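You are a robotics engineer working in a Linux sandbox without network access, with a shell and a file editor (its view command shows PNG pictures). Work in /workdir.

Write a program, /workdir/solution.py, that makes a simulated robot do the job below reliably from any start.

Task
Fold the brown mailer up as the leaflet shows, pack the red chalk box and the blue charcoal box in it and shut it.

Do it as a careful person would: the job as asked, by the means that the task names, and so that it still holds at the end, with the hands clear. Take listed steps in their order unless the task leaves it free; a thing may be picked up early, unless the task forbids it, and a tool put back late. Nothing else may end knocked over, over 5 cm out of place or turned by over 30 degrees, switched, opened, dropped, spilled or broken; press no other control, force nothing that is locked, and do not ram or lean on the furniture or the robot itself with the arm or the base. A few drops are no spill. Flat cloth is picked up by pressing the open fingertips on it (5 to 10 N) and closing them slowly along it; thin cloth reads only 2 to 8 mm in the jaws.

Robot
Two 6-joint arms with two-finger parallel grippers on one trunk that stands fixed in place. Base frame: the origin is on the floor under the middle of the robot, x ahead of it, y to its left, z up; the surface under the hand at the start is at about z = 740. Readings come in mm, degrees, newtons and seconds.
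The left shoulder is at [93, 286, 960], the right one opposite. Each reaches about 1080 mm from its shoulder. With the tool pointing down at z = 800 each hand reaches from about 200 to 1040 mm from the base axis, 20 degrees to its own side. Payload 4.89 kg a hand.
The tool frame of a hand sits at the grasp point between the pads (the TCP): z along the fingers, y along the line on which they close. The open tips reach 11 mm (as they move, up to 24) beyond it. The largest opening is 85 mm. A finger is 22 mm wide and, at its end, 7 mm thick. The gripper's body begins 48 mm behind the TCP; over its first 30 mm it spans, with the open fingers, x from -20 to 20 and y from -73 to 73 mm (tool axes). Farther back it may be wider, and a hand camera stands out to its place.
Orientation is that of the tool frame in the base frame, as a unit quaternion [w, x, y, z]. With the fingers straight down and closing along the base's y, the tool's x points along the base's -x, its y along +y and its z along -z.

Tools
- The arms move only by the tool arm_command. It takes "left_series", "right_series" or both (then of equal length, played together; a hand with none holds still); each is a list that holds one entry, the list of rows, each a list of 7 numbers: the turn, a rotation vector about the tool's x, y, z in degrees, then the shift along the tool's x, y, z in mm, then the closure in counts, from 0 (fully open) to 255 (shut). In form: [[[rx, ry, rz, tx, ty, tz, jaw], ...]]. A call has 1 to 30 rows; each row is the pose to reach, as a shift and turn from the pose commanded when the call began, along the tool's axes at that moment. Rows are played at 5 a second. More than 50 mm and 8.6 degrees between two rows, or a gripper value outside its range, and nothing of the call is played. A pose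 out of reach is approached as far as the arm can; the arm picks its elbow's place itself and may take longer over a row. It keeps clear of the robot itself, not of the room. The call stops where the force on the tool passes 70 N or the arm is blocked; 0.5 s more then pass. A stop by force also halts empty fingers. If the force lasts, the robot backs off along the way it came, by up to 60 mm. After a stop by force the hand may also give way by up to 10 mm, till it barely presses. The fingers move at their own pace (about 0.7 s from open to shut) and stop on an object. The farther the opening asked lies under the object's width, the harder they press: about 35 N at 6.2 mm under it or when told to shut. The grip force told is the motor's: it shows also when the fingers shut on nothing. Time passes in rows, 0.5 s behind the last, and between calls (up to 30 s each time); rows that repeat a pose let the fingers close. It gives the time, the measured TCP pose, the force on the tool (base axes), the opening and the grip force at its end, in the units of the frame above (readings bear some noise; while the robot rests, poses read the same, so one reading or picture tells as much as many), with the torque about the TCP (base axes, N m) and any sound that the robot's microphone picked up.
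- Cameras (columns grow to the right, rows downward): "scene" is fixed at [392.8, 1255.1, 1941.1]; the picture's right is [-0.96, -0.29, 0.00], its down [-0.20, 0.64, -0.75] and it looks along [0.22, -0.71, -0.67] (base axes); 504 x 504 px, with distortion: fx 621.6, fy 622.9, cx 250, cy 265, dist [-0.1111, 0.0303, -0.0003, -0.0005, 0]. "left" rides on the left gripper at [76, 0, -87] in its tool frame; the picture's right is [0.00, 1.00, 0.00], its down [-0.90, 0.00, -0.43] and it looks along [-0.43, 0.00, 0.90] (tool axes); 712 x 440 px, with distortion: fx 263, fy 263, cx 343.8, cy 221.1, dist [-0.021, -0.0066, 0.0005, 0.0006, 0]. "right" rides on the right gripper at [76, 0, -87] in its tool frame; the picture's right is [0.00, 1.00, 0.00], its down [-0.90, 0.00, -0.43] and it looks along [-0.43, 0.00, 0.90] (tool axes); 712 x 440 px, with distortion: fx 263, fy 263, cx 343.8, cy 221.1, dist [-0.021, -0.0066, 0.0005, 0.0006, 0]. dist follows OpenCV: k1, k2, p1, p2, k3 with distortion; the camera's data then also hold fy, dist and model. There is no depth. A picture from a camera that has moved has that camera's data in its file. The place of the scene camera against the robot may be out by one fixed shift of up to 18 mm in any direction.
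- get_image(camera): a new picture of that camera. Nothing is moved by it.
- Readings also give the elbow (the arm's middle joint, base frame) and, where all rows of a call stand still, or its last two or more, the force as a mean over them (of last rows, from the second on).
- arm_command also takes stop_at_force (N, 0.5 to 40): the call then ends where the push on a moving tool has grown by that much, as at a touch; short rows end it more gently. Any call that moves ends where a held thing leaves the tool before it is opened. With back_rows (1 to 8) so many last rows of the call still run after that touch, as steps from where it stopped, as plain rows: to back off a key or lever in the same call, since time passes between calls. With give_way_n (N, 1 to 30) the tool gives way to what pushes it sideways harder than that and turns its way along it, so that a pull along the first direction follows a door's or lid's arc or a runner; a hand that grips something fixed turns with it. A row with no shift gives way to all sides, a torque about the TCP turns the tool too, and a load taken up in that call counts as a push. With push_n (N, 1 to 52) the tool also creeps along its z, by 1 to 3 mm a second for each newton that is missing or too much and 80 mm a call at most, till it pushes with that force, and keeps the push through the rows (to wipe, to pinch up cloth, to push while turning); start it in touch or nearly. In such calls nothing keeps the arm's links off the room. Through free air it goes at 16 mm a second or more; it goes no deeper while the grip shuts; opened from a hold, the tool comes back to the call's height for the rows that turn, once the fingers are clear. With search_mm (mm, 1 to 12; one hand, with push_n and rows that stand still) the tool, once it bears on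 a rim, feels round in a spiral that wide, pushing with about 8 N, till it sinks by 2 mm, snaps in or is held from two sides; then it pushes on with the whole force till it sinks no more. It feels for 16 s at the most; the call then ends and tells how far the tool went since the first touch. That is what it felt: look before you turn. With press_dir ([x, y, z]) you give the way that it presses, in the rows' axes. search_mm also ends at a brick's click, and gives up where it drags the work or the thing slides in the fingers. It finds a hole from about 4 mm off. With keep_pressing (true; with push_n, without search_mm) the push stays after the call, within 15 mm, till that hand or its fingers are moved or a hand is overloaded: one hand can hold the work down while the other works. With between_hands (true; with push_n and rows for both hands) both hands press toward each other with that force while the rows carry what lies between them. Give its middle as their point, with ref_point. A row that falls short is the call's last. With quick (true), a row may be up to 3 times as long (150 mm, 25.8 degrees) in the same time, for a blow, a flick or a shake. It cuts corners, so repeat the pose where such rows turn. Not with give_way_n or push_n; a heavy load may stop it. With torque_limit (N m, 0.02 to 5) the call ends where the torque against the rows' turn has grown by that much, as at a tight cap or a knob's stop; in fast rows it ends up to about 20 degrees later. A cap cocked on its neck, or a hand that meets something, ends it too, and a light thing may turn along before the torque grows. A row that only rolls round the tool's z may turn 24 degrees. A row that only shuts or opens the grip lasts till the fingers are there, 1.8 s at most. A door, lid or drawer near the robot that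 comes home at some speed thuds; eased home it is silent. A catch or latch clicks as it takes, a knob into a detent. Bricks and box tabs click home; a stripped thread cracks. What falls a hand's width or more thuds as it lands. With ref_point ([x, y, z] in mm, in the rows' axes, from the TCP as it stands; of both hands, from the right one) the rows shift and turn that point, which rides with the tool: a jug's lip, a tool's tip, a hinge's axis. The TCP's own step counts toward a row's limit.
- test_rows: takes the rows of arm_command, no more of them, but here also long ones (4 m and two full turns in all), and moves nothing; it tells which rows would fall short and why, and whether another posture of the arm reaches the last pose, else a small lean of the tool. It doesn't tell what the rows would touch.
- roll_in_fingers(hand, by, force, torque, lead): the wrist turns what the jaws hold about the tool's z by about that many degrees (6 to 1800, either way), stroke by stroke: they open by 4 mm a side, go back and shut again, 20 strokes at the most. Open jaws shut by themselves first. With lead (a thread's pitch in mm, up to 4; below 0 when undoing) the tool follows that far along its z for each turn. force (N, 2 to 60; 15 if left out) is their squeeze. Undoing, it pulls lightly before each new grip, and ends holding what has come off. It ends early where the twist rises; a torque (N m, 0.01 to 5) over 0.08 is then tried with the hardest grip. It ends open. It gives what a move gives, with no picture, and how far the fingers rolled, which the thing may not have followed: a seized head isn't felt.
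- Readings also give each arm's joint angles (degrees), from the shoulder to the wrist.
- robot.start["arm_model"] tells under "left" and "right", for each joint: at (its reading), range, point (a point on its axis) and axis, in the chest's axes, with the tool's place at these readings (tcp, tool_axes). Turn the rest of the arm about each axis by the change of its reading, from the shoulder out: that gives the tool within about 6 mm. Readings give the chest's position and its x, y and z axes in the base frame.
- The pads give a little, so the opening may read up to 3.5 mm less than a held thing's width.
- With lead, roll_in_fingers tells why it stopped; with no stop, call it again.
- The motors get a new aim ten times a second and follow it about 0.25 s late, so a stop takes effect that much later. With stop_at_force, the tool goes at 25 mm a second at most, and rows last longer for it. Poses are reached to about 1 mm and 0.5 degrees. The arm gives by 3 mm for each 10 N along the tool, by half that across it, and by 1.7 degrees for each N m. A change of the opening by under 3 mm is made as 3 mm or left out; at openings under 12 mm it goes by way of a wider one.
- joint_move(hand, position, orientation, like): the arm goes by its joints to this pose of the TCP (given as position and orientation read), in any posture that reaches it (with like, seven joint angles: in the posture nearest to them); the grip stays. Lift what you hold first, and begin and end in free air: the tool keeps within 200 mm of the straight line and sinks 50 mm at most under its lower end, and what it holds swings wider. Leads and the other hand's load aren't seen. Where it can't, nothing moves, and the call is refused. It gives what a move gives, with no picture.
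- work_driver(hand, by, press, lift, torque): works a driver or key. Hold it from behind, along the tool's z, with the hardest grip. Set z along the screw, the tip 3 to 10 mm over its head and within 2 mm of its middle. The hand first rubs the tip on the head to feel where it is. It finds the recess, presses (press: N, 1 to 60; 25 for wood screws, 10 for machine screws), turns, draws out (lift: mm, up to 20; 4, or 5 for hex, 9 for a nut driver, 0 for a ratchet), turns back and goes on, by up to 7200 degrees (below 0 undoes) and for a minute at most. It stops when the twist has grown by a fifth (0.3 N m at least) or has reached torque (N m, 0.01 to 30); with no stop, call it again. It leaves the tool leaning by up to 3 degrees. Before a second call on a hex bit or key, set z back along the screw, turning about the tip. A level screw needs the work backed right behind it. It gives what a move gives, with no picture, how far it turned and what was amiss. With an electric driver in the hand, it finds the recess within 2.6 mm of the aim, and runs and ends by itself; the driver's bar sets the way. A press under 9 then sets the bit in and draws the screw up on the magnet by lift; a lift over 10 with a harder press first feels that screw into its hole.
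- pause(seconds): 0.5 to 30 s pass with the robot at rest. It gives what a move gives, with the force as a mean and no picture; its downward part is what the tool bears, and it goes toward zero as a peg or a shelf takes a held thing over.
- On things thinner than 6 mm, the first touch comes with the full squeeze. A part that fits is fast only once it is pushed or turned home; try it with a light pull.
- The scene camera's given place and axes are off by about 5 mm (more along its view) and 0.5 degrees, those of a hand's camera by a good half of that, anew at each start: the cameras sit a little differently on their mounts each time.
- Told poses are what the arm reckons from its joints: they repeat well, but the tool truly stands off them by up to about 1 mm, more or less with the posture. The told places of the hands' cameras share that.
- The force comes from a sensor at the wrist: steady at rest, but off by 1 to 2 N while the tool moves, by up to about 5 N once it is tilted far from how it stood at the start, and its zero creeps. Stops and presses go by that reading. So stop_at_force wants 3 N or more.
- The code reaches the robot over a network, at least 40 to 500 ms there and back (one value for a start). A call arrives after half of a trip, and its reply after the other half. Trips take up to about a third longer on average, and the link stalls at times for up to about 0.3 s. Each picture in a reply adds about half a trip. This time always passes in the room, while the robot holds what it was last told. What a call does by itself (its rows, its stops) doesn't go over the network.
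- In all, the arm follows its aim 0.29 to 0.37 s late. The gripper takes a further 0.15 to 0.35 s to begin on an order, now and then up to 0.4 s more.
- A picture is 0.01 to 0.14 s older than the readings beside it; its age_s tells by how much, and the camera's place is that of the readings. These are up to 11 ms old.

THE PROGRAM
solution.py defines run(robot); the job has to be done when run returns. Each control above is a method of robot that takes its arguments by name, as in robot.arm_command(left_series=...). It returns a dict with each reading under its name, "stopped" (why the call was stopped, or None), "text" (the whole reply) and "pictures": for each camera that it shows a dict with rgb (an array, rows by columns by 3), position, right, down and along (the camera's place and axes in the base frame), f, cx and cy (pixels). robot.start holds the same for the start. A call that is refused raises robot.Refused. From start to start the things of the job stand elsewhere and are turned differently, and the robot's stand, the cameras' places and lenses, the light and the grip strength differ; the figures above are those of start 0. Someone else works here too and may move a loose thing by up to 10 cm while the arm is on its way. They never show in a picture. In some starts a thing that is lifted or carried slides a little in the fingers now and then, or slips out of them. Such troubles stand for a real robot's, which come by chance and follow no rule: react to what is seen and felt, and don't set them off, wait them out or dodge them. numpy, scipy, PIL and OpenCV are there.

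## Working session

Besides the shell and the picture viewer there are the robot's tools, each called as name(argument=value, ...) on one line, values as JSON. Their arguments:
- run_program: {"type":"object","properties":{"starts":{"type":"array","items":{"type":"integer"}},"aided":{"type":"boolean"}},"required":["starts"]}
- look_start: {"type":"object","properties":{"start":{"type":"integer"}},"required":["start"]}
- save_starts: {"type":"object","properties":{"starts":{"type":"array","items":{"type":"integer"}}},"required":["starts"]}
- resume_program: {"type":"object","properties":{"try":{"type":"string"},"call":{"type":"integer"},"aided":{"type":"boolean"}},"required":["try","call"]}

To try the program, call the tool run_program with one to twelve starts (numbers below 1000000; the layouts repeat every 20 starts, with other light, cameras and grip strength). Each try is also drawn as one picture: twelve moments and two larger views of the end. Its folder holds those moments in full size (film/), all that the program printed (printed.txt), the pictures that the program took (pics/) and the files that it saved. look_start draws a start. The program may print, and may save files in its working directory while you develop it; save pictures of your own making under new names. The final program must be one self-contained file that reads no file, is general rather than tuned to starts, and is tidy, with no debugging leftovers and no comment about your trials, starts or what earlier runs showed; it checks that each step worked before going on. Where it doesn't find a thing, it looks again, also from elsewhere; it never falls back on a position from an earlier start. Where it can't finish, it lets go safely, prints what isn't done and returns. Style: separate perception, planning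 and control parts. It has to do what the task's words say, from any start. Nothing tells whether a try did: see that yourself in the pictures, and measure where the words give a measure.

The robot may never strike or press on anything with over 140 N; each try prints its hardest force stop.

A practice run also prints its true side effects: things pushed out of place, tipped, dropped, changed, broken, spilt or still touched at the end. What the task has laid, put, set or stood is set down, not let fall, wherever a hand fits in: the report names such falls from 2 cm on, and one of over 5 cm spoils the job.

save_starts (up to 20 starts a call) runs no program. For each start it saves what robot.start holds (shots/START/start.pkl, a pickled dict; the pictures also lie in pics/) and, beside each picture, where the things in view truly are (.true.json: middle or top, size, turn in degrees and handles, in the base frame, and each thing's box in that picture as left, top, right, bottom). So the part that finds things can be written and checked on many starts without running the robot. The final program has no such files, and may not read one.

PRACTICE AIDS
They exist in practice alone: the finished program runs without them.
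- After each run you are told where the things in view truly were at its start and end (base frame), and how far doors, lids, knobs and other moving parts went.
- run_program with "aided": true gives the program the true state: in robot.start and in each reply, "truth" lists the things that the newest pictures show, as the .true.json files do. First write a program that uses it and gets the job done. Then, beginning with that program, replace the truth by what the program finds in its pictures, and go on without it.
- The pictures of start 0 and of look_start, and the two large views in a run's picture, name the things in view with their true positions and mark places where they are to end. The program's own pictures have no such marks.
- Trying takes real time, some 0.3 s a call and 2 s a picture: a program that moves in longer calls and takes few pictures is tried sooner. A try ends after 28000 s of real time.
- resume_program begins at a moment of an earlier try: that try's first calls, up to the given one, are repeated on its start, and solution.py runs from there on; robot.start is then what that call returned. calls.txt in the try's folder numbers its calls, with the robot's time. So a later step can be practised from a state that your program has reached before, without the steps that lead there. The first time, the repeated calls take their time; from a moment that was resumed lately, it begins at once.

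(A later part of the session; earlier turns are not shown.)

```bash
cd /workdir && cat src/a_model.py src/c_plan.py
```

```text
"""Fold a roll-end mailer, pack two boxes in it and shut it.

The flat blank is slid to the table's front edge, where a finger gets under its
panels. Card springs back, so each crease is bent well past a right angle while
the other hand holds the work. Lengths are in mm, angles in degrees, forces in N.

Parts: model, perception, planning, control, and the job that ties them together.
"""
import re
from typing import NamedTuple

import cv2
import numpy as np
from scipy.spatial.transform import Rotation


# =============================================================================
# Model: frames, the mailer, the boxes and the gripper
# =============================================================================

def vec(*values):
    return np.array(values, float)


def unit(v):
    return v / np.linalg.norm(v)


def polar(angle, radius=1.0):
    return radius * vec(np.cos(np.radians(angle)), np.sin(np.radians(angle)))


def bearing(v):
    return float(np.degrees(np.arctan2(v[1], v[0])))


def wrap(angle, period=360.0):
    return (angle + period / 2) % period - period / 2


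def turn(axis, angle):
    return Rotation.from_rotvec(np.asarray(axis, float) * angle, degrees=True).as_matrix()


def ramp(keys, count):
    """Evenly spread rows along the straight pieces between the key rows."""
    keys = np.array(keys, float)
    at = np.linspace(0, len(keys) - 1, count)
    return np.column_stack([np.interp(at, np.arange(len(keys)), column) for column in keys.T])


X, Y, Z = np.eye(3)
RIGHT, LEFT = 1, -1
SIDE_NAME = {RIGHT: "right", LEFT: "left"}


class Pose(NamedTuple):
    """A hand: the point midway between its fingertips, its tool axes and its opening."""
    tip: np.ndarray
    axes: np.ndarray
    gap: float = 0.0

    @property
    def tcp(self):
        return np.asarray(self.tip) - self.axes[:, 2] * finger_reach(self.gap)

    def shifted(self, *by):
        return self._replace(tip=np.asarray(self.tip) + by)

    def opened(self, gap):
        return self._replace(gap=gap)


class Frame(NamedTuple):
    """Where a thing lies. A mailer's frame is under the middle of its base, with x to the
    right and y toward the lid. With side LEFT the frame is mirrored in x, so that one plan
    serves both hands."""
    origin: np.ndarray
    yaw: float
    side: int = RIGHT

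    @property
    def matrix(self):
        return turn(Z, self.yaw) * (self.side, 1, 1)

    def to_base(self, points):
        return np.asarray(points) @ self.matrix.T + self.origin

    def to_local(self, points):
        return (np.asarray(points) - self.origin) @ self.matrix

    def pose_to_base(self, pose):
        axes = self.matrix @ pose.axes * (1, self.side, 1)
        return Pose(self.to_base(pose.tip), axes, pose.gap)

    def pose_to_local(self, pose):
        axes = self.matrix.T @ pose.axes * (1, self.side, 1)
        return Pose(self.to_local(pose.tip), axes, pose.gap)

    def shifted(self, *by):
        return self._replace(origin=self.to_base(by))

    def seen_by(self, side):
        return self._replace(side=side)


class Panel(NamedTuple):
    """A piece of the flat blank, which folds up about the line through pivot along axis."""
    parent: str
    pivot: tuple
    axis: tuple
    outline: list


class Box(NamedTuple):
    name: str
    length: float
    width: float
    height: float
    colour: tuple


def rectangle(x0, x1, y0, y1):
    return [(x0, y0), (x1, y0), (x1, y1), (x0, y1)]


CARD = 3.0                  # thickness
HALF_DEPTH = 51.5           # hinges of the front and back wall
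EAR_HINGE, SIDE_HINGE, TOP_HINGE, WING_HINGE = 85.0, 88.0, 146.3, 77.0
WALL_HEIGHT, LID_DEPTH = 58.0, 99.5
SIDE_WALL_X = 84.6          # middle of a finished double wall
SIDE_WALL_THICKNESS = 9.6
NOOK = (132.5, 52.9)        # inside corner of the outline between an ear and a side panel


def mailer_panels():
    ear = [(85, 54), (128.5, 54), (132.5, 58), (132.5, 91), (108, 105.7), (85, 107)]
    wing = [(77, 111), (87.5, 113.4), (97, 119.3), (107, 128.5), (125, 153.5), (125, 185.2),
            (77, 202.2)]
    tuck = [(-71, 209), (71, 209), (71, 240), (65, 255), (50, 261), (-50, 261), (-65, 255),
            (-71, 240)]
    inner = [(153.1, -48.5), (209.3, -45.5), (209.3, 45.5), (153.1, 48.5)]
    panels = {
        "base": Panel("", (0, 0), (1, 0), rectangle(-88, 88, -51.5, 51.5)),
        "front wall": Panel("base", (0, -51.5), (-1, 0), rectangle(-85, 85, -109.4, -51.5)),
        "back wall": Panel("base", (0, 51.5), (1, 0), rectangle(-85, 85, 51.5, 109.5)),
        "lid": Panel("back wall", (0, 109.5), (1, 0), rectangle(-77, 77, 109.5, 209)),
        "tuck flap": Panel("lid", (0, 209), (1, 0), tuck),
    }
    for side, word in SIDE_NAME.items():
        for name, parent, hinge, outline in (
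                ("front ear", "front wall", EAR_HINGE, [(x, -y) for x, y in ear]),
                ("back ear", "back wall", EAR_HINGE, ear),
                ("lid wing", "lid", WING_HINGE, wing),
                ("outer wall", "base", SIDE_HINGE, rectangle(88, 146.3, -52.9, 52.9)),
                ("wall top", f"{word} outer wall", TOP_HINGE,
                 rectangle(146.3, 153.1, -48.9, 48.9)),
                ("inner wall", f"{word} wall top", 153.1, inner)):
            panels[f"{word} {name}"] = Panel(parent, (side * hinge, 0), (0, -side),
                                             [(side * x, y) for x, y in outline])
    return panels


PANELS = mailer_panels()
BLUE = Box("blue charcoal box", 110.0, 35.0, 17.0, (-1.0, 0.0, 1.0))
RED = Box("red chalk box", 85.0, 45.0, 17.0, (1.0, -1.0, 0.0))


def folded_panels(angles):
    """The corners of each panel's middle plane in the mailer's frame, at these fold angles."""
    placed, corners = {"": (np.eye(3), vec(0, 0, CARD / 2))}, {}
    for name, panel in PANELS.items():
        axes, origin = placed[panel.parent]
        fold, pivot = turn((*panel.axis, 0), angles.get(name, 0)), vec(*panel.pivot, 0)
        placed[name] = axes, origin = axes @ fold, axes @ (pivot - fold @ pivot) + origin
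        corners[name] = np.array(panel.outline) @ axes[:, :2].T + origin
    return corners


def box_corners(box):
    foot = rectangle(-box.length / 2, box.length / 2, -box.width / 2, box.width / 2)
    return np.array([(x, y, z) for z in (0, box.height) for x, y in foot])


FULL_GAP = 85.0
FINGER_HALF_WIDTH, FINGER_THICKNESS = 11.0, 7.0
SHUT_HALF_THICKNESS = 4.8   # of both tips, squeezed together


def finger_reach(gap):
    """How far the tips stand beyond the TCP; they swing on a parallel linkage."""
    return np.sqrt(57.5 ** 2 - (gap / 2 - 5.7) ** 2) - 33.5
# =============================================================================
# Planning: poses and paths, for the right hand in the mailer's frame unless told
# =============================================================================

def aim(azimuth, elevation, camera):
    """Tool axes for fingers that come from the right (azimuth 0) or the front (90)."""
    level, height = polar(elevation)
    z = -vec(*polar(-azimuth, level), height)
    x = unit(camera - z * (camera @ z))
    return np.column_stack([x, np.cross(z, x), z])


UPRIGHT = aim(0, 90, -Y)                    # closes along x
ACROSS = aim(0, 90, X)                      # closes along y
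SLANT = aim(0, 45, -Y)
ROD = aim(50, 25, -Z)
PINCH = turn(X, 27) @ UPRIGHT               # leans away from the lid
THUMB = aim(12, 48, -Y)
HOLD = turn(Y, 18) @ turn(X, 14) @ UPRIGHT @ turn(Z, -33)

REST = Pose((200, -60, 150), SLANT)
VIEW = Pose((95, -15, 225), ACROSS, FULL_GAP)
WALL_GRIP = Pose((SIDE_WALL_X, -6, 26), PINCH, 7)
OVERHANG_AT = 17.0          # the middle of the base lies so far behind the table's edge
TRAY_SHIFT = 62.0           # and the finished tray so much farther


def extent(axes, direction):
    """How far the shut tips stand out from their middle along a direction."""
    return (FINGER_HALF_WIDTH * abs(axes[:, 0] @ direction)
            + FINGER_THICKNESS * abs(axes[:, 1] @ direction))


def against(point, normal, axes):
    """Shut tips that bear on the card at a point of its middle plane."""
    return Pose(vec(*point) + vec(*normal) * (CARD / 2 + extent(axes, vec(*normal))), axes)


def over_spot(x, y, axes, height=12):
    return Pose((x, y, extent(axes, Z) + height), axes)


# --- Clearing the table and placing the blank (base frame) ---

def footprint(points):
    return cv2.convexHull(np.float32(points[:, :2]))


def blank_footprint(blank):
    return footprint(blank.to_base(np.vstack(list(folded_panels({}).values()))))


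def box_rim(box, place):
    corners = place.to_base(box_corners(box)[:4])
    return ramp([*corners, corners[0]], 17)


def clearance(points, footprints):
    return min(-cv2.pointPolygonTest(shape, (float(p[0]), float(p[1])), True)
               for shape in footprints for p in points)


def probing_lane(side, blank, boxes):
    """The x to start from and a y on this side where a finger can feel for the table's edge."""
    shapes = [blank_footprint(blank), *(footprint(box_rim(*item)) for item in boxes.items())]
    nearest = float(shapes[0][..., 0].min())
    lanes = [ramp([(nearest - 80, -side * y), (nearest + 90, -side * y)], 12)
             for y in (340, 380, 300, 420, 260)]
    return max(lanes, key=lambda lane: min(clearance(lane, shapes), 50))[0]


def blank_route(blank, goal):
    """Frames on the way to the goal: toward the edge, round, and out over the edge."""
    twist = wrap(goal.yaw - blank.yaw)
    x, y, _ = goal.to_local(blank.origin)
    depth = np.clip(y, 10, 55)
    keys = [(x, y, 0), (x / 2, depth, twist / 10), (0, depth, twist), (0, 0, twist)]
    route = [blank]
    for start, end in zip(keys, keys[1:]):
        count = int(max(np.abs(np.subtract(end, start)) / (9, 9, 3))) + 2
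        route += [Frame(goal.to_base((x, y, 0)), blank.yaw + angle)
                  for x, y, angle in ramp([start, end], count)[1:]]
    return route


def working_room(route, work):
    """What the blank sweeps on its route and where the hands come down to the table."""
    middle = [(x * side, y, 0) for x, y in ((245, -30), (245, 190), (140, 290))
              for side in (RIGHT, LEFT)]
    lane = [(x, y, 0) for x, y in rectangle(200, 310, 145, 195)]
    return [*map(blank_footprint, route), footprint(work.to_base(middle)),
            footprint(work.to_base(lane))]


def parking_place(box, side, work, taken):
    places = [Frame(work.to_base((side * x, 85, 0)), work.yaw + 90) for x in range(300, 440, 10)]
    return max(places, key=lambda place: min(clearance(box_rim(box, place), taken), 35))


def box_grasp(box, place, side, depth):
    """Open fingers round a box, so deep below its top, the wrist near the middle of its range."""
    yaw = side * (45 + wrap(side * place.yaw - 45, 180))
    return Pose(place.to_base((0, 0, box.height - depth)), aim(0, 90, vec(*-polar(yaw), 0)),
                box.width + 28)


ARM_AXIS, UPRIGHT_REACH, WRIST_TO_TIP = (60, 420), 895.0, 266.0


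class Clamp:
    """Two shut fingers in opposite nooks of the blank, which leave it no way to go."""

    def __init__(self, route):
        self.route = route
        middle = route[len(route) // 2].yaw
        self.right_end = 1 if wrap(middle) < 0 else -1
        self.diagonal = 1 if wrap(middle + 90, 180) < 0 else -1
        self.camera = X * self.right_end * self.diagonal

    def pose(self, side, blank, play, height):
        end = side * self.right_end
        tip = end * vec(NOOK[0] + FINGER_HALF_WIDTH + play + 0.5,
                        self.diagonal * (NOOK[1] + SHUT_HALF_THICKNESS + play), 0)
        reach = np.linalg.norm(blank.to_base(tip)[:2] - vec(*ARM_AXIS) * (1, -side))
        lean = np.degrees(np.arcsin(np.clip((reach - UPRIGHT_REACH) / WRIST_TO_TIP * 1.2, 0, 0.5)))
        axes = turn(Y, -end * lean) @ aim(0, 90, self.camera)
        return blank.pose_to_base(Pose(tip + Z * (height + extent(axes, Z)), axes))


def first_stage(route):
    """As much of a route as the wrists can follow without taking hold anew."""
    return [frame for frame in route if abs(frame.yaw - route[0].yaw) < 100]


# --- Folding ---

class Stroke(NamedTuple):
    """The way to a panel, the push that bends it, and the way out as it springs back."""
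    approach: list
    bend: list
    leave: list
    speed: float = 40.0


SEESAW = aim(90, 18, -Z)
UNDER_WING = aim(0, 28, Z)


def back_wall_stroke():
    """A finger under the lid's wing carries lid and back wall up and over."""
    def at(angle):
        y, z = polar(angle, np.interp(angle, (90, 125), (118, 74)))
        x = np.interp(angle, (100, 125), (98, 62))
        return against((x, HALF_DEPTH + y, z + CARD / 2), (0, *polar(angle - 90)), UNDER_WING)

    return Stroke([], [at(a) for a in (*np.linspace(18, 130, 16), *np.linspace(134, 150, 5))],
                  [*map(at, np.linspace(145, 68, 11)), Pose((220, 110, 120), UNDER_WING)])


def front_wall_stroke():
    """From beyond the table's edge the finger takes the wall on its side, then on its tip."""
    def at(angle):
        def ray(a):
            return vec(0, *polar(180 - a))

        slope, overlap = 45 + max(angle - 100, 0) / 2, 10
        up = ray(slope + 90) * FINGER_HALF_WIDTH
        if angle <= slope:
            tip = ray(angle) * WALL_HEIGHT - ray(slope) * overlap - up
        else:
            tip = ray(angle) * (WALL_HEIGHT - overlap) - up
        tip += vec(50, -HALF_DEPTH, CARD / 2) + ray(angle - 90) * CARD / 2
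        return Pose(tip, aim(90, slope, -up))

    start = at(-14)
    return Stroke([start.shifted(100, -10, 120), start.shifted(0, -30, 100),
                   start.shifted(0, -30, 0), start],
                  [at(a) for a in (*np.linspace(-6, 130, 18), *np.linspace(134, 153, 5))],
                  [*map(at, np.linspace(148, 65, 11)), Pose((80, -130, 100), start.axes)])


def flap_pose(hinge_x, wall_y, height, lever, angle):
    """The finger on a flap with an upright hinge: near edge up to 90 degrees, far edge after."""
    if angle <= 90:
        radius, edge = lever + 5, -FINGER_HALF_WIDTH
    else:
        radius, edge = np.interp(angle, (90, 125), (lever - 17, lever)), FINGER_HALF_WIDTH
    x, y = polar(angle, radius) + polar(angle - 90, CARD / 2)
    return vec(hinge_x + x + 5, wall_y - y - edge, height)


def ear_stroke(end):
    """For the back ear (end 1) or the front ear (end -1)."""
    def at(angle):
        wall_y = np.interp(angle, (0, 60, 100, 145), (54, 51, 52, 56))
        return Pose(flap_pose(EAR_HINGE, wall_y, 20, 33, angle) * (1, end, 1), SLANT)

    return Stroke([Pose((170, end * 100, 70), SLANT), Pose((125, end * 100, 20), SLANT)],
                  [at(a) for a in np.linspace(0, 148, 15)],
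                  [*map(at, np.linspace(148, 90, 4)), Pose((125, end * 25, 30), SLANT),
                   Pose((170, end * 25, 70), SLANT)])


def wing_stroke():
    def at(angle):
        lid_y = np.interp(angle, (0, 30, 100, 145, 165), (54, 50, 53, 57, 58))
        return Pose(flap_pose(WING_HINGE, lid_y, 103, 36, angle), SLANT)

    return Stroke([Pose(tip, SLANT) for tip in ((190, 20, 130), (170, 85, 120), (123, 85, 103))],
                  [at(a) for a in (*np.linspace(0, 45, 5), *np.linspace(50, 168, 12))],
                  [*map(at, np.linspace(168, 90, 5)), Pose((125, 20, 112), SLANT),
                   Pose((180, 0, 140), SLANT)])


def side_stroke(hinge_x, top):
    """The finger gets under the overhanging front edge of a side panel and lifts it."""
    lever = 42

    def at(angle):
        (x, z), (nx, nz) = polar(angle, lever), polar(angle - 90)
        y = np.interp(angle, (38, 55), (-32, -10))
        return against((hinge_x + x, y, z + CARD / 2), (nx, 0, nz), ROD)

    x = hinge_x + lever
    return Stroke([Pose((200, -75, 90), SLANT), Pose((x + 15, -75, 60), ROD),
                   Pose((x + 10, -70, -24), ROD), Pose((x, -32, -24), ROD)],
                  [at(a) for a in np.linspace(0, top, 13)],
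                  [*map(at, np.linspace(top - 10, 45, 5)), Pose((x + 25, -70, 30), ROD),
                   Pose((210, -70, 70), SLANT)], speed=12)


def nudge_path():
    """Folding the ears drags the long walls outward; a push on each brings it back."""
    return [Pose(tip, SLANT) for tip in (
        (170, 95, 110), (110, 95, 110), (110, 57.5, 110), (110, 85, 110), (170, 85, 110),
        (170, -90, 90), (70, -90, 48), (70, -64.5, 48), (70, -90, 48), (180, -90, 100))]


def astride_side(inner, outer):
    """Open jaws round a side wall, from the (x, z) of the inner and of the outer tip."""
    (x, z), across = np.add(inner, outer) / 2, np.subtract(outer, inner)
    return Pose((x, WALL_GRIP.tip[1], z), turn(Y, -bearing(across)) @ PINCH,
                np.linalg.norm(across))


def roll_legs():
    """Legs (poses, speed) in which the outer finger stands the outer wall up and the inner one
    turns the inner wall down. The last one rises, so that the tab doesn't jam on the base."""
    def plough(x, z):
        return astride_side((x - 47, z + 17), (x, z))

    return [([plough(220, 120), plough(215, 62)], 30),
            ([plough(130, 62), plough(108, 52), plough(90, 47)], 10),
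            ([astride_side((47, 42), (90, 32)), astride_side((56, 21), (90, 16))], 3),
            ([astride_side((68, 20), (90, 18)), astride_side((77, 25), (90, 25))], 1.5)]


# --- The lid: its angle is 0 upright and 90 shut; points are (y, z) ---

def lid_point(lid, along=LID_DEPTH, lift=0.0):
    return (vec(HALF_DEPTH + CARD / 2, WALL_HEIGHT + CARD / 2) + polar(90 + lid, along)
            + polar(lid, lift))


def tuck_point(lid, tuck, along, lift=0.0):
    return lid_point(lid) + polar(90 + lid + tuck, along) + polar(lid + tuck, lift)


def tuck_grip(lid, tuck):
    return Pose((10, *tuck_point(lid, tuck, 26)), turn(X, lid + tuck) @ ACROSS)


def tuck_stroke():
    """The gripped flap is turned forward while the lid is bent back out of the way."""
    return Stroke([], [tuck_grip(*a) for a in ramp([(0, 0), (-68, 140)], 22)],
                  [tuck_grip(*a) for a in ramp([(-68, 140), (-37, 80)], 8)])


def astride_lid(rear, front):
    across = rear - front
    return Pose((0, *(rear + front) / 2), turn(X, bearing(across)) @ ACROSS,
                np.linalg.norm(across))


def behind_lid(rear, lean):
    return astride_lid(rear, rear - polar(lean, FULL_GAP - 1))


def lid_swing(lid):
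    """The rear finger brings the lid forward: first the pad on its top, then the tip on it."""
    def pad_on_top(angle, room=0):
        lean = np.interp(angle, (-34, 10), (-15, 0))
        return behind_lid(lid_point(angle, lift=CARD / 2) + polar(lean, room)
                          - polar(lean + 90, 16), lean)

    def tip_on_lid(angle):
        along = np.interp(angle, (0, 45), (83, 72))
        return behind_lid(lid_point(angle, along, CARD / 2), np.interp(angle, (10, 45), (-2, 15)))

    start = pad_on_top(lid, room=16)
    return ([start.shifted(*-70 * start.axes[:, 2]), start],
            [*map(pad_on_top, np.linspace(lid, 0, 6)), *map(tip_on_lid, np.linspace(5, 45, 8))])


def lid_tucking(tuck):
    """The front finger folds the flap in till it clears the front wall, and gives it up once
    it is inside, while the rear finger takes the lid down."""
    steering = [astride_lid(lid_point(lid, 70, CARD / 2), tuck_point(lid, flap, at, CARD / 2))
                for lid, flap, at in (*ramp([(46, tuck - 29, 40), (47, 72, 36), (49, 92, 34),
                                             (52, 110, 32)], 16),
                                      *ramp([(54, 110, 32), (68, 110, 28)], 8))]
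    lowering = [astride_lid(lid_point(lid, along, CARD / 2), vec(y, z))
                for lid, along, y, z in ramp([(68, 70, -42, 68), (74, 72, -50, 68),
                                              (79, 75, -62, 68), (83, 79, -72, 66),
                                              (89, 84, -80, 60)], 20)]
    return steering + lowering


# --- Packing ---

GRIP_DEPTH = 10.0           # a box is held by its top, since the knuckles stay above the walls
CARRY_HEIGHT = 88.0


class Slot(NamedTuple):
    """Where in the tray a box is let go (the fingertips' place), and its final y."""
    tip: tuple
    y: float


def slot_for(box, first):
    """The first box goes in at the middle and is pushed to the back, the other in front of it."""
    inside = HALF_DEPTH - CARD / 2
    if first:
        return Slot((8, 0, 14), inside - box.width / 2)
    y = -inside + 16.5 + box.width / 2
    return Slot((8, y, CARD + box.height + 1.5), y)
```

```bash
cd /workdir && cat src/d_control.py
```

```text
# =============================================================================
# Control: the arms
# =============================================================================

class Unfinished(Exception):
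    """The job can't go on."""


class Slipped(Exception):
    """The carried box has left the fingers."""


class Hand:
    """One arm. Poses are given in self.frame, or in the base frame where base is set."""

    def __init__(self, arms, side):
        self.arms, self.side, self.name = arms, side, SIDE_NAME[side]
        self.frame = None
        self.carrying = False
        self.gap = self.width
        self.sync()

    def reading(self, what):
        return self.arms.reply[f"{self.name}_{what}"]

    @property
    def width(self):
        return self.reading("width")

    @property
    def force(self):
        return np.array(self.reading("ft_force"))

    @property
    def base_pose(self):
        return Pose(self.tcp + self.axes[:, 2] * finger_reach(self.gap), self.axes, self.gap)

    @property
    def pose(self):
        return self.frame.pose_to_local(self.base_pose)

    def sync(self):
        """Take the commanded pose from the readings, allowing for the give of the arm."""
        w, x, y, z = self.reading("orientation")
        self.axes = Rotation.from_quat((x, y, z, w)).as_matrix()
        self.tcp = np.array(self.reading("position"))
        if np.linalg.norm(self.force) > 3:
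            self.tcp -= self.axes @ (self.axes.T @ self.force * (0.15, 0.15, 0.3))

    def rows(self, goals, speed=40.0, twist=8.0):
        """Steps (tcp, axes, gap) through these goals, of at most speed mm and twist degrees."""
        tcp, axes, steps = self.tcp, self.axes, []
        for goal_tcp, goal_axes, gap in goals:
            swing = Rotation.from_matrix(axes.T @ goal_axes).as_rotvec(degrees=True)
            count = int(np.ceil(max(np.linalg.norm(goal_tcp - tcp) / speed,
                                    np.linalg.norm(swing) / twist, 1) - 1e-6))
            steps += [(tcp + (goal_tcp - tcp) * share, axes @ turn(swing, share), gap)
                      for share in np.arange(1, count + 1) / count]
            tcp, axes = goal_tcp, goal_axes
        return steps

    def plan(self, poses, base=False, dwell=0, **pace):
        poses = poses if base else map(self.frame.pose_to_base, poses)
        steps = self.rows([(pose.tcp, pose.axes, pose.gap) for pose in poses], **pace)
        return steps + steps[-1:] * dwell

    def move(self, *poses, **how):
        self.arms.play({self: self.plan(poses, **how)})

    def grip(self, gap, dwell=5):
        self.arms.play({self: [(self.tcp, self.axes, gap)] * dwell})

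    def feel(self, pose, force, speed=5.0, base=False):
        """Move until something pushes back; tells whether something did."""
        return self.arms.play({self: self.plan([pose], base, speed=speed)}, stop_at_force=force)

    def press(self, force, dwell=8):
        """Press down, and keep pressing until this hand is moved."""
        self.arms.play({self: [(self.tcp, self.axes, self.gap)] * dwell}, push_n=force,
                       press_dir=[float(v) for v in -self.axes[2]], keep_pressing=True)

    def back_off(self, *by, speed=40.0):
        """Leave a touch or a press, after which the commanded pose is known again."""
        self.move(self.pose.shifted(*by), speed=speed, dwell=1)
        self.sync()

    def picture(self):
        return self.arms.picture(self.name)


class Arms:
    """Plays the steps of one hand or both, and keeps the newest readings."""
    MOST_ROWS = 30

    def __init__(self, robot):
        self.robot, self.reply = robot, robot.start
        self.clicks = 0
        self.hands = {side: Hand(self, side) for side in (RIGHT, LEFT)}

    def picture(self, camera):
        return self.robot.get_image(camera=camera)["pictures"][camera]

    def move_both(self, poses, **how):
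        """Move each side through the poses that the function gives for it."""
        self.play({hand: hand.plan(poses(side), **how) for side, hand in self.hands.items()})

    def play(self, steps, **options):
        """Tells whether the move ended at an expected touch."""
        restarts = 0
        while any(steps.values()):
            count = min(self.MOST_ROWS, max(map(len, steps.values())))
            batch = {hand: (rows + rows[-1:] * count or [(hand.tcp, hand.axes, hand.gap)] * count)
                     [:count] for hand, rows in steps.items()}
            stop = self.send(batch, options)
            if not stop:
                steps = {hand: rows[count:] for hand, rows in steps.items()}
            elif "left the tool" in stop and restarts < 8:
                # Card that slides between the fingers is also told as a lost thing.
                if any(hand.carrying for hand in steps):
                    raise Slipped
                restarts += 1
                row = re.search(r"row (\d+)", self.reply["text"])
                done = int(row.group(1)) - 1 if row else 0
                steps = {hand: hand.rows(rows[done:]) for hand, rows in steps.items()}
            elif "stop_at_force" in options and "as was asked" in stop:
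                return True
            else:
                raise Unfinished(f"an arm was stopped: {stop}")
        return False

    def send(self, batch, options):
        series = {f"{hand.name}_series": [[self.row(hand, *step) for step in rows]]
                  for hand, rows in batch.items()}
        self.reply = self.robot.arm_command(**series, **options)
        self.clicks += "click" in str(self.reply.get("heard"))
        stop = self.reply["stopped"] and self.reply["text"]
        short = "out of reach" in self.reply["text"]
        for hand, rows in batch.items():
            hand.tcp, hand.axes, hand.gap = rows[-1]
            if stop or short or "push_n" in options:
                hand.sync()
        if short:
            raise Unfinished("a pose is out of reach")
        return stop

    @staticmethod
    def row(hand, tcp, axes, gap):
        swing = Rotation.from_matrix(hand.axes.T @ axes).as_rotvec(degrees=True)
        closure = 255 if gap <= 0 else max(0, (85.2 - gap) * 3)
        return [float(v) for v in (*swing, *hand.axes.T @ (tcp - hand.tcp), closure)]
```

```bash
cd /workdir && cat lib.py steps.py
```

```text
import numpy as np, re, json, pickle, os
from scipy.spatial.transform import Rotation as Rot, Slerp
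np.set_printoptions(precision=1,suppress=True,linewidth=200)
def R_of(q): return Rot.from_quat([q[1],q[2],q[3],q[0]]).as_matrix()
def q_of(R):
    x,y,z,w=Rot.from_matrix(R).as_quat(); return [float(w),float(x),float(y),float(z)]
DOWN=np.diag([-1.,1,-1])
def rz(a): return Rot.from_euler('z',a,degrees=True).as_matrix()
def ry(a): return Rot.from_euler('y',a,degrees=True).as_matrix()
def rx(a): return Rot.from_euler('x',a,degrees=True).as_matrix()
def V(*a): return np.array(a,float)
def unit(v): v=np.array(v,float); return v/np.linalg.norm(v)
def ang(R): return np.degrees(np.linalg.norm(Rot.from_matrix(R).as_rotvec()))
HANDS=('left','right')
SKIP=('time','chest','left_','right_','left joints','right joints')
class Bot:
    def __init__(s,robot):
        s.r=robot; s.last=robot.start; s.cmd={}; s.jaw={}; s.T={}; s.verbose=True; s.n=0
        for h in HANDS:
            s.sync(h); w=s.last[h+'_width']; s.jaw[h]=0 if w>84 else (255 if w<2 else (85-w)*3)
        s.absorb(robot.start)
    def absorb(s,r):
        t=r.get('truth')
        if t:
            if isinstance(t,dict): t=t['things']
            for x in t: s.T[x["name"].replace("brown mailer ","")]=dict(x,t=s.n)
    def meas(s,h): return np.array(s.last[h+'_position']),R_of(s.last[h+'_orientation'])
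    def F(s,h): return np.array(s.last[h+'_ft_force'])
    def sync(s,h):
        p,R=s.meas(h); f=R.T@s.F(h)
        if np.linalg.norm(f)>3: p=p-R@(f*V(.15,.15,.3))
        s.cmd[h]=(p,R)
    def note(s,r,hs=HANDS,tag=''):
        s.n+=1
        if 'left_position' in r: s.last=r
        s.absorb(r)
        s.tag=tag; s.hs=hs
        if s.verbose is True or (s.verbose and ((r.get('stopped') and 'left the tool' not in r['text']) or r.get('heard') or 'reach' in r['text'])):
            ex=[l.replace('the force on the tool changed by as much as was asked; the commanded pose now lies on the row\'s line, as far along as the tool got','TOUCH') for l in r['text'].split('\n') if not l.startswith(SKIP)]
            print(f"#{s.n} {tag} t={r.get('time')}",' | '.join(f"{h[0]} p{s.meas(h)[0]} d{s.meas(h)[0]-s.cmd[h][0]} F{s.F(h)} w{s.last[h+'_width']} g{s.last[h+'_gripper_force']}" for h in hs),' '.join(ex)[:300])
    def play(s,rows,tag='',**kw):
        """rows: {hand:[(p,R,jaw)...]} absolute"""
        n=max(len(v) for v in rows.values())
        rows={h:list(v)+[v[-1]]*(n-len(v)) for h,v in rows.items()}
        i=0; tries=0
        while i<n:
            a={}
            for h,v in rows.items():
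                p0,R0=s.cmd[h]
                a[h+'_series']=[[[float(x) for x in (*Rot.from_matrix(R0.T@R).as_rotvec(degrees=True),*(R0.T@(p-p0)),j)] for p,R,j in v[i:i+30]]]
            r=s.r.arm_command(**a,**kw)
            for h,v in rows.items():
                p,R,j=v[i:i+30][-1]; s.cmd[h]=(p,R); s.jaw[h]=j
            s.note(r,list(rows),tag)
            if 'out of reach' in r['text']: raise RuntimeError('reach')
            if r['stopped'] and 'left the tool' in r['text'] and tries<6:
                for h in rows: s.cmd[h]=s.meas(h)
                k=int(re.search(r'row (\d+)',r['text']).group(1)); i+=k-1; tries+=1
                rows={h:v[:i]+s.path(h,[v[i]])+v[i+1:] for h,v in rows.items()}; n=max(len(v) for v in rows.values())
                rows={h:list(v)+[v[-1]]*(n-len(v)) for h,v in rows.items()}
                continue
            if r['stopped'] or 'push_n' in kw or 'give_way_n' in kw:
                for h in rows: s.sync(h)
                if r['stopped']: break
            i+=30
        return r
    def path(s,h,way,v=40,w=8,start=None):
        """way: list of (p,R[,jaw]); v mm/row"""
        p0,R0=start or s.cmd[h]; j=s.jaw[h]; out=[]
        for x in way:
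            p=np.array(x[0],float); R=x[1] if len(x)>1 and x[1] is not None else R0
            if len(x)>2 and x[2] is not None: j=x[2]
            rv=Rot.from_matrix(R0.T@R).as_rotvec(degrees=True)
            n=int(max(1,np.ceil(np.linalg.norm(p-p0)/v-1e-6),np.ceil(np.linalg.norm(rv)/w-1e-6)))
            for k in range(1,n+1): out.append((p0+(p-p0)*k/n,R0@Rot.from_rotvec(rv*k/n,degrees=True).as_matrix(),j))
            p0,R0=p,R
        return out
    def go(s,h,*way,v=40,w=8,hold=0,tag='',**kw):
        rows=s.path(h,way,v,w); return s.play({h:rows+[rows[-1]]*hold},tag,**kw)
    def go2(s,l,r,v=40,w=8,hold=0,tag='',**kw):
        a=s.path('left',l,v,w); b=s.path('right',r,v,w)
        return s.play({'left':a+[a[-1]]*hold,'right':b+[b[-1]]*hold},tag,**kw)
    def free(s,h,d,j=None,v=40):
        p,R=s.cmd[h]; t=p+np.array(d,float)
        for i in range(3):
            r=s.go(h,(t,R,j),v=v,hold=1,tag='free')
            if not r['stopped']: break
        s.cmd[h]=s.meas(h)
    def grip(s,h,j,n=4): p,R=s.cmd[h]; return s.play({h:[(p,R,j)]*n},'grip')
    def look(s,*cams,show=True):
        out=[]
        for c in cams:
            r=s.r.get_image(camera=c); s.n+=1; s.absorb(r); out.append(r['pictures'][c])
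        if show: s.show()
        return out
    def show(s):
        t=max(x['t'] or 0 for x in s.T.values()) if s.T else 0
        short=lambda n:''.join(w[0] for w in n.split()[:1])+'.'+'_'.join(w[:3] for w in n.split()[1:]) if ' ' in n else n
        m=s.T.get('brown mailer',{})
        o=getattr(s,'old',{}); new={short(n):round(x['now']) for n,x in s.T.items() if 'now' in x}; new['@']=(*[round(v) for v in m.get('centre',[0,0])[:2]],round(m.get('yaw',0)),m.get('tilt'))
        hs=getattr(s,'hs',[])
        print(f"  #{s.n} {getattr(s,'tag','')}",' '.join(f"{k}={v}" for k,v in sorted(new.items()) if o.get(k,0)!=v),*[f"F{h[0]}{s.F(h)} w{s.last[h+'_width']}" for h in hs if np.linalg.norm(s.F(h))>5 or s.last[h+'_width']>1]); s.old=new
    def frame(s):
        m=s.T['brown mailer']; return V(m['centre'][0],m['centre'][1],740),rz(m['yaw'])
def frame_zx(z,x):
    z=unit(z); x=unit(x-z*(x@z)); return np.column_stack([x,np.cross(z,x),z])
UP=V(0,0,1)
def pusher(H,u,w,L,th,eps,k=15,half=11,tip=23.7,cam=1,t=1.5):
    """pose of shut fingers pushing a panel (hinge H, flat direction u, up w, length L) at angle th; finger elevation eps"""
    d=lambda a:u*np.cos(np.radians(a))+w*np.sin(np.radians(a))
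    n=d(eps+90); out=d(th-90)*t
    if th<=eps: c=H+d(th)*L+out-d(eps)*k-n*half
    elif th<=eps+90: c=H+d(th)*(L-k)+out-n*half
    else: c=H+d(th)*(L-k-2*half)+out+n*half
    R=frame_zx(-d(eps),n*cam)
    return c+d(eps)*tip,R
def drag(b,h,c0,yaw0,c1,yaw1,R=None,f=15):
    R=rz(yaw0+90)@DOWN if R is None else R
    b.go(h,(c0+V(0,0,100),R,0),(c0+V(0,0,18),R))
    b.go(h,(c0+V(0,0,18),R),hold=6,push_n=f)
    z=b.cmd[h][0][2]
    b.go(h,(V(c1[0],c1[1],z),rz(yaw1-yaw0)@R),v=15,w=5,push_n=f)
    p=b.meas(h)[0]; b.go(h,(p+V(0,0,100),None))
def hold(b,h,tip,R,f=25,tipl=23.7,jaw=255,up=80):
    p=tip+V(0,0,10)-R@V(0,0,tipl)
    b.go(h,(p+V(0,0,up),R,jaw),(p,R))
    b.go(h,(p,R),hold=8,push_n=f,press_dir=list(R.T@V(0,0,-1)),keep_pressing=True)
from lib import *
def tiplen(w): return np.sqrt(57.5**2-(w/2-5.7)**2)-33.5
def jaw(w): return 255 if w<=0 else max(0,(85.2-w)*3)
def mirror(R,s): return R if s>0 else np.diag([-1.,1,1])@R@np.diag([1.,-1,1])
def aim(az,el,cam):
    """right hand; az 0 = from the right, 90 = from the front"""
    a,e=np.radians([az,el]); d=V(np.cos(e)*np.cos(a),-np.cos(e)*np.sin(a),np.sin(e))
    return frame_zx(-d,V(*cam))
def pol(a,r=1): return r*np.cos(np.radians(a)),r*np.sin(np.radians(a))
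def reach(R,n): return 11*abs(R[:,0]@n)+7*abs(R[:,1]@n)
def touch(p,n,R): return V(*p)+V(*n)*(1.5+reach(R,V(*n)))
UPRIGHT=aim(0,90,(0,-1,0))
class Fr:
    def __init__(s,c,M,side=1): s.c,s.M,s.s=c,M,side; s.h=HN[side]; s.S=V(side,1,1)
    def side(s,k): return Fr(s.c,s.M,k)
    @property
    def other(s): return s.side(-s.s)
    def pt(s,*p): return s.c+s.M@(V(*p)*s.S)
    def vec(s,*p): return s.M@(V(*p)*s.S)
    def __call__(s,tip,R,w=0): Rw=s.M@mirror(R,s.s); return (s.pt(*tip)-Rw[:,2]*tiplen(w),Rw,jaw(w))
    def keep(s,b): return mirror(s.M.T@b.cmd[s.h][1],s.s)
HN={1:'right',-1:'left'}
def press(b,h,f,n=8):
    p,R=b.cmd[h]; return b.go(h,(p,R),hold=n,push_n=f,press_dir=list(R.T@V(0,0,-1)),keep_pressing=True,tag='press')
def slide(b,h,c0,yaw0,c1,yaw1,f=15):
    R=rz(yaw0+90)@DOWN
    b.go(h,(c0+V(0,0,100),R,0),(c0+V(0,0,18),R))
    b.go(h,(c0+V(0,0,18),R),hold=6,push_n=f)
    z=b.cmd[h][0][2]
    b.go(h,(V(c1[0],c1[1],z),rz(yaw1-yaw0)@R),v=15,w=5,push_n=f)
    b.free(h,(0,0,100))
SET=18
def back(b,F,top=150):
    L=F.other; RL=aim(90,18,(0,0,-1)); R=aim(0,28,(0,0,1)); d=reach(RL,UP)
    b.go2([L((60,-120,200),RL),L((30,-92,d+20),RL)],[F((220,100,150),R),F((145,170,60),R),F((145,170,13),R)])
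    b.go(L.h,L((30,-92,d+3-22),RL),v=6,hold=1,tag='seesaw')
    b.go(F.h,F((98,170,13),R),v=15,tag='under'); b.show()
    b.go(L.h,L((30,-92,d+30),RL),L((10,5,d+30),RL),L((10,5,d+12),RL),v=15)
    press(b,L.h,38)
    def P(a):
        r=np.interp(a,[90,125],[118,74]); x=np.interp(a,[100,125],[98,62]); y,z=pol(a,r); ny,nz=pol(a-90)
        return F(touch((x,51.5+y,z+1.5),(0,ny,nz),R),R)
    b.go(F.h,*[P(a) for a in np.linspace(18,130,16)],tag='back')
    b.go(F.h,*[P(a) for a in np.linspace(134,top,5)],hold=SET,tag='back'); b.show()
    b.go(F.h,*[P(a) for a in np.linspace(top-5,68,11)],F((220,110,120),R)); b.show()
    b.free(L.h,(0,0,40))
def front(b,F,top=153):
    L=F.other; H=aim(0,78,(0,-1,0))
    P=lambda th:pusher(F.pt(50,-51.5,1.5),F.vec(0,-1,0),UP,58,th,45 if th<100 else 45+(th-100)*.5,cam=-1,k=10)
    p,R=P(-14); u=F.vec(0,-30,0)
    b.go(L.h,L((45,-60,120),L.keep(b)),L((45,-30,100),H),L((45,5,40),H),L((45,14,14),H)); press(b,L.h,35)
    b.go(F.h,F((200,-100,150),F.M.T@R),(p+u+V(0,0,100),R,255),(p+u,R),(p,R))
    b.go(F.h,*[P(t) for t in np.linspace(-6,130,18)],tag='front')
    b.go(F.h,*[P(t) for t in np.linspace(134,top,5)],hold=SET,tag='front'); b.show()
    b.go(F.h,*[P(t) for t in np.linspace(top-5,65,11)],F((80,-130,100),F.M.T@R)); b.show()
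    b.free(L.h,(0,0,30))
HOLD=mirror(ry(-18)@rx(14)@mirror(UPRIGHT,-1)@rz(33),-1)
def holder(b,F,f=30):
    b.go(F.h,F((45,-25,110),HOLD),F((26,8,30),HOLD),F((26,10,reach(HOLD,UP)+12),HOLD)); press(b,F.h,f)
def unhold(b,F):
    b.free(F.h,F.vec(5,-5,40)); b.go(F.h,F((45,-30,110),F.keep(b)))
EARR=aim(0,45,(0,-1,0))
def ears(b,F,top=148):
    R=EARR
    b.go(F.h,F((200,-100,130),F.keep(b)),F((200,-100,110),R))
    for e in(-1,1):
        def P(a,z=20):
            r,off=(38,-11) if a<=90 else (np.interp(a,[90,125],[16,33]),11)
            x,y=pol(a,r); nx,ny=pol(a-90,1.5)
            yw=np.interp(a,[0,60,100,145],[54,51,52,56])
            return F((85+x+nx+5,e*(yw-y-ny-off),z),R)
        b.go(F.h,F((170,e*100,70),R),F((125,e*100,20),R))
        b.go(F.h,*[P(a) for a in np.linspace(0,top,15)],hold=15,tag='ear'); b.show()
        b.go(F.h,*[P(a) for a in np.linspace(top,90,4)],F((125,e*25,30),R),F((170,e*25,70),R))
    b.show()
def nudge(b,F):
    R=EARR
    b.go(F.h,F((170,95,110),R),F((110,95,110),R),F((110,51.5+13-7,110),R),v=25,tag='nudge'); b.show()
    b.go(F.h,F((110,85,110),R),F((170,85,110),R),F((170,-90,90),R),F((70,-90,48),R),F((70,-51.5-13,48),R),v=25,tag='nudge'); b.show()
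    b.go(F.h,F((70,-90,48),R),F((180,-100,100),R)); b.show()
ROD=aim(50,25,(0,0,-1))
def rod_under(b,F,x):
    b.go(F.h,F((200,-75,90),F.keep(b)),F((x+15,-75,60),ROD),F((x+10,-70,-24),ROD),F((x,-32,-24),ROD))
def rod_sweep(b,F,x0,r,top,hold):
    def P(a):
        x,z=pol(a,r); nx,nz=pol(a-90); return F(touch((x0+x,np.interp(a,[38,55],[-32,-10]),z+1.5),(nx,0,nz),ROD),ROD)
    b.go(F.h,*[P(a) for a in np.linspace(0,top,13)],v=12,hold=hold,tag='sweep'); b.show()
    b.go(F.h,*[P(a) for a in np.linspace(top-10,45,5)],F((x0+r+25,-70,30),ROD),F((210,-70,70),EARR)); b.show()
def crease(b,F):
    L=F.other; R=rx(12)@aim(0,90,(1,0,0))
    b.go(L.h,L((-20,-40,130),L.keep(b)),L((-114,-30,110),R),L((-114,8,16),R)); press(b,L.h,25)
    rod_under(b,F,188); rod_sweep(b,F,146.3,42,95,SET)
    b.free(L.h,F.vec(0,-8,40)); b.go(L.h,L((-114,-30,110),R),L((20,-40,130),R))
def raise_side(b,F):
    rod_under(b,F,130); rod_sweep(b,F,88,42,90,SET)
GRIP=rx(27)@UPRIGHT; THUMB=aim(12,48,(0,-1,0))
def jaws(F,inner,outer,y=-6):
    d=V(*outer)-V(*inner); w=np.linalg.norm(d); m=(V(*outer)+V(*inner))/2
    return F((m[0],y,m[1]),ry(np.degrees(np.arctan2(-d[1],d[0])))@GRIP,w)
def roll(b,F):
    O=lambda x,z:jaws(F,(x-47,z+17),(x,z))
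    b.go(F.h,O(220,120),O(215,62),v=30)
    b.go(F.h,O(130,62),O(108,52),O(90,47),v=10,tag='plough'); b.show()
    b.go(F.h,*[jaws(F,i,o) for i,o in(((47,42),(90,32)),((56,21),(90,16)))],v=3,w=1.5,tag='down'); b.show()
    b.go(F.h,*[jaws(F,i,o) for i,o in(((68,20),(90,18)),((77,25),(90,25)))],v=1.5,w=1.5,tag='in'); b.show()
    b.go(F.h,F((84.6,-6,26),GRIP,7),hold=5,tag='pinch'); b.show()
def click(b,F):
    L=F.other
    b.go(L.h,L((30,-10,130),THUMB),L((-30,26,95),THUMB),L((-84,26,80),THUMB),L((-84,26,72),THUMB),v=25,hold=2)
    press(b,L.h,20,12); b.show()
    b.go(F.h,F((84.6,-6,26),GRIP,20),hold=4,tag='open'); b.show()
    b.go(F.h,F((84.6,-6,26),GRIP,8),hold=4,tag='shut'); b.show()
    b.free(L.h,F.vec(-8,0,25)); b.go(L.h,L((30,-10,130),THUMB)); b.show()
def grab(b,F):
    b.go(F.h,F((84.6,-50,120),GRIP,34),F((84.6,-6,26),GRIP,34),v=25); b.go(F.h,F((84.6,-6,26),GRIP,7),hold=6,tag='grab'); b.show()
def letgo(b,F):
    b.go(F.h,F((84.6,-6,26),GRIP,30),hold=3); b.go(F.h,F((84.6,-50,120),GRIP,30))
def wing(b,F,top=163):
    R=EARR
    def P(a,z=103):
        r,off=(41,-11) if a<=90 else (np.interp(a,[90,125],[19,36]),11)
        x,y=pol(a,r); nx,ny=pol(a-90,1.5)
        yw=np.interp(a,[0,30,100,145,165],[54,50,53,57,58])
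        return F((77+x+nx+5,yw-y-ny-off,z),R)
    b.go(F.h,F((190,-50,140),F.keep(b)),F((190,20,130),R),F((170,85,120),R),F((123,85,103),R))
    b.go(F.h,*[P(a) for a in np.linspace(0,45,5)],tag='wing'); b.show()
    b.go(F.h,*[P(a) for a in np.linspace(50,top,11)],hold=15,tag='wing'); b.show()
    b.go(F.h,*[P(a) for a in np.linspace(top,90,4)],F((125,20,112),R),F((180,0,140),R)); b.show()
def lid_pt(a,t,u=99.5,r=0):
    """lid angle a (0 upright, 90 shut), tuck angle t"""
    c,s_=pol(a); c2,s2=pol(a+t); return 53-u*s_-r*s2,59.5+u*c+r*c2
def tuck(b,F,lid=-68,top=140):
    R0=aim(0,90,(1,0,0))
    def P(a,t,w=0): y,z=lid_pt(a,t,r=26); return F((10,y,z),rx(a+t)@R0,w)
    y,z=lid_pt(-1,0,r=26)
    b.go(F.h,F((180,0,240),F.keep(b)),F((10,y,240),R0,50),P(-1,0,50)); b.go(F.h,P(-1,0,0),hold=6,tag='tuckgrip'); b.show()
    for k0,k1 in((0,.3),(.3,.65),(.65,1)):
        b.go(F.h,*[P(lid*k,top*k) for k in np.linspace(k0,k1,8)],hold=SET if k1==1 else 1,tag='tuck'); b.show()
    b.go(F.h,*[P(a,t) for a,t in zip(np.linspace(lid,-37,8),np.linspace(top,80,8))],tag='back'); b.show()
    b.go(F.h,P(-37,80,30),hold=4); p,R=b.cmd[F.h]; b.go(F.h,(p-R[:,2]*70,R),F((150,-30,240),R0)); b.show()
STEADY=aim(0,20,(0,-1,0))
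def steady(b,F):
    b.go(F.h,F((150,-40,130),F.keep(b)),F((125,0,100),STEADY),F((84.4,10,78),STEADY),F((84.4,10,72),STEADY),hold=2); press(b,F.h,22,10); b.show()
def skin(a,t=0,u=99.5,r=0):
    y,z=lid_pt(a,t,u,r); ny,nz=pol(a+(t if r else 0),1.5); return V(y+ny,z+nz)
def span(F,rear,front,x=0):
    d=rear-front; m=(rear+front)/2
    return F((x,m[0],m[1]),rx(np.degrees(np.arctan2(d[1],d[0])))@aim(0,90,(1,0,0)),np.linalg.norm(d))
def behind(F,rear,lean,w): return span(F,rear,rear-V(*pol(lean,w)))
def shut(b,F):
    def corner(a,lean,gap=0): return behind(F,skin(a)+V(*pol(lean,gap))-V(*pol(lean+90,16)),lean,84)
    p,R,j=corner(-34,-15,14)
    b.go(F.h,F((120,0,250),F.keep(b)),(p-R[:,2]*70,R,j),(p,R,j))
    b.go(F.h,*[corner(a,np.interp(a,[-34,10],[-15,0])) for a in np.linspace(-34,0,6)],v=12,tag='lid0'); b.show()
    b.go(F.h,*[behind(F,skin(a,u=np.interp(a,[0,45],[83,72])),np.interp(a,[10,45],[-2,15]),84) for a in np.linspace(5,45,8)],v=12,tag='lid45'); b.show()
    shut2(b,F)
def ramp(keys,n):
    K=np.array(keys,float); return np.column_stack([np.interp(np.linspace(0,len(K)-1,n),np.arange(len(K)),c) for c in K.T])
def shut2(b,F):
    b.go(F.h,*[span(F,skin(a,u=70),skin(a,t,r=r)) for a,t,r in ramp(((46,50,40),(47,72,36),(49,92,34),(52,110,32)),16)],v=6,w=4,hold=2,tag='tuck'); b.show()
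    b.go(F.h,*[span(F,skin(a,u=70),skin(a,t,r=r)) for a,t,r in ramp(((54,110,32),(68,110,28)),8)],v=4,w=3,hold=1,tag='enter'); b.show()
    b.go(F.h,*[span(F,skin(a,u=u),V(y,z)) for a,u,y,z in ramp(((68,70,-42,68),(74,72,-50,68),(79,75,-62,68)),12)],v=4,w=3,hold=1,tag='release'); b.show()
    b.go(F.h,*[span(F,skin(a,u=u),V(y,z)) for a,u,y,z in ramp(((79,75,-62,68),(83,79,-72,66),(89,84,-80,60)),10)],v=4,w=3,hold=1,tag='down'); b.show()
    p,R=b.cmd[F.h]; b.go(F.h,(p,R),hold=20,push_n=12,tag='home'); b.show()
    b.free(F.h,(0,0,15),v=3); b.show(); b.free(F.h,(0,0,80)); b.show()
OVER=aim(0,90,(1,0,0))
def turn(b,h,p,yaw0,yaw1,j):
    p0=b.cmd[h][0]; n=int(max(2,abs(yaw1-yaw0)//8+1,np.linalg.norm(p-p0)//30+1))
    return [(p0+(p-p0)*k/n,rz(yaw0+(yaw1-yaw0)*k/n)@DOWN,j) for k in range(1,n+1)]
def pick(b,F,name,w):
    x=b.T[name]; c=V(*x['centre'][:2],740); yaw=(x['yaw']+90)%180-90; R=rz(yaw)@DOWN
    b.go(F.h,F((200,-30,200),F.keep(b)),(c+V(0,0,200),DOWN),(c+V(0,0,100),R,jaw(w+26)),(c+V(0,0,7+tiplen(w)),R),v=30,hold=1)
    b.go(F.h,(c+V(0,0,7+tiplen(w)),R,jaw(w-3)),hold=6,tag='pick'); print(b.last[F.h+'_width'],b.last[F.h+'_gripper_force'])
    b.go(F.h,(c+V(0,0,110),R),v=15); b.show(); return yaw
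def place(b,F,name,w,yaw,x,y,z):
    p,R,_=F((x,y,88),OVER,w); j=b.jaw[F.h]; yaw1=np.degrees(np.arctan2(-R[1,0],-R[0,0]))
    b.play({F.h:turn(b,F.h,F((190,y-10,88),OVER,w)[0],yaw,yaw1,j)}); b.go(F.h,(p,R),v=20)
    b.go(F.h,(F((x,y,z),OVER,w)[0],R),v=10,hold=1,tag='low'); b.show(); print(F.M.T@(V(*b.T[name]['centre'])-F.c),b.T[name]['yaw'])
    b.go(F.h,(b.cmd[F.h][0],R,jaw(w+4)),hold=5,tag='drop'); b.show()
    b.go(F.h,F((x,y,88),OVER,w+4),v=15); print(F.M.T@(V(*b.T[name]['centre'])-F.c),b.T[name]['yaw'])
def shove(b,F,name,x,w):
    b.go(F.h,F((x,-30,80),OVER),F((x,-32,30),OVER),v=15); b.show()
```

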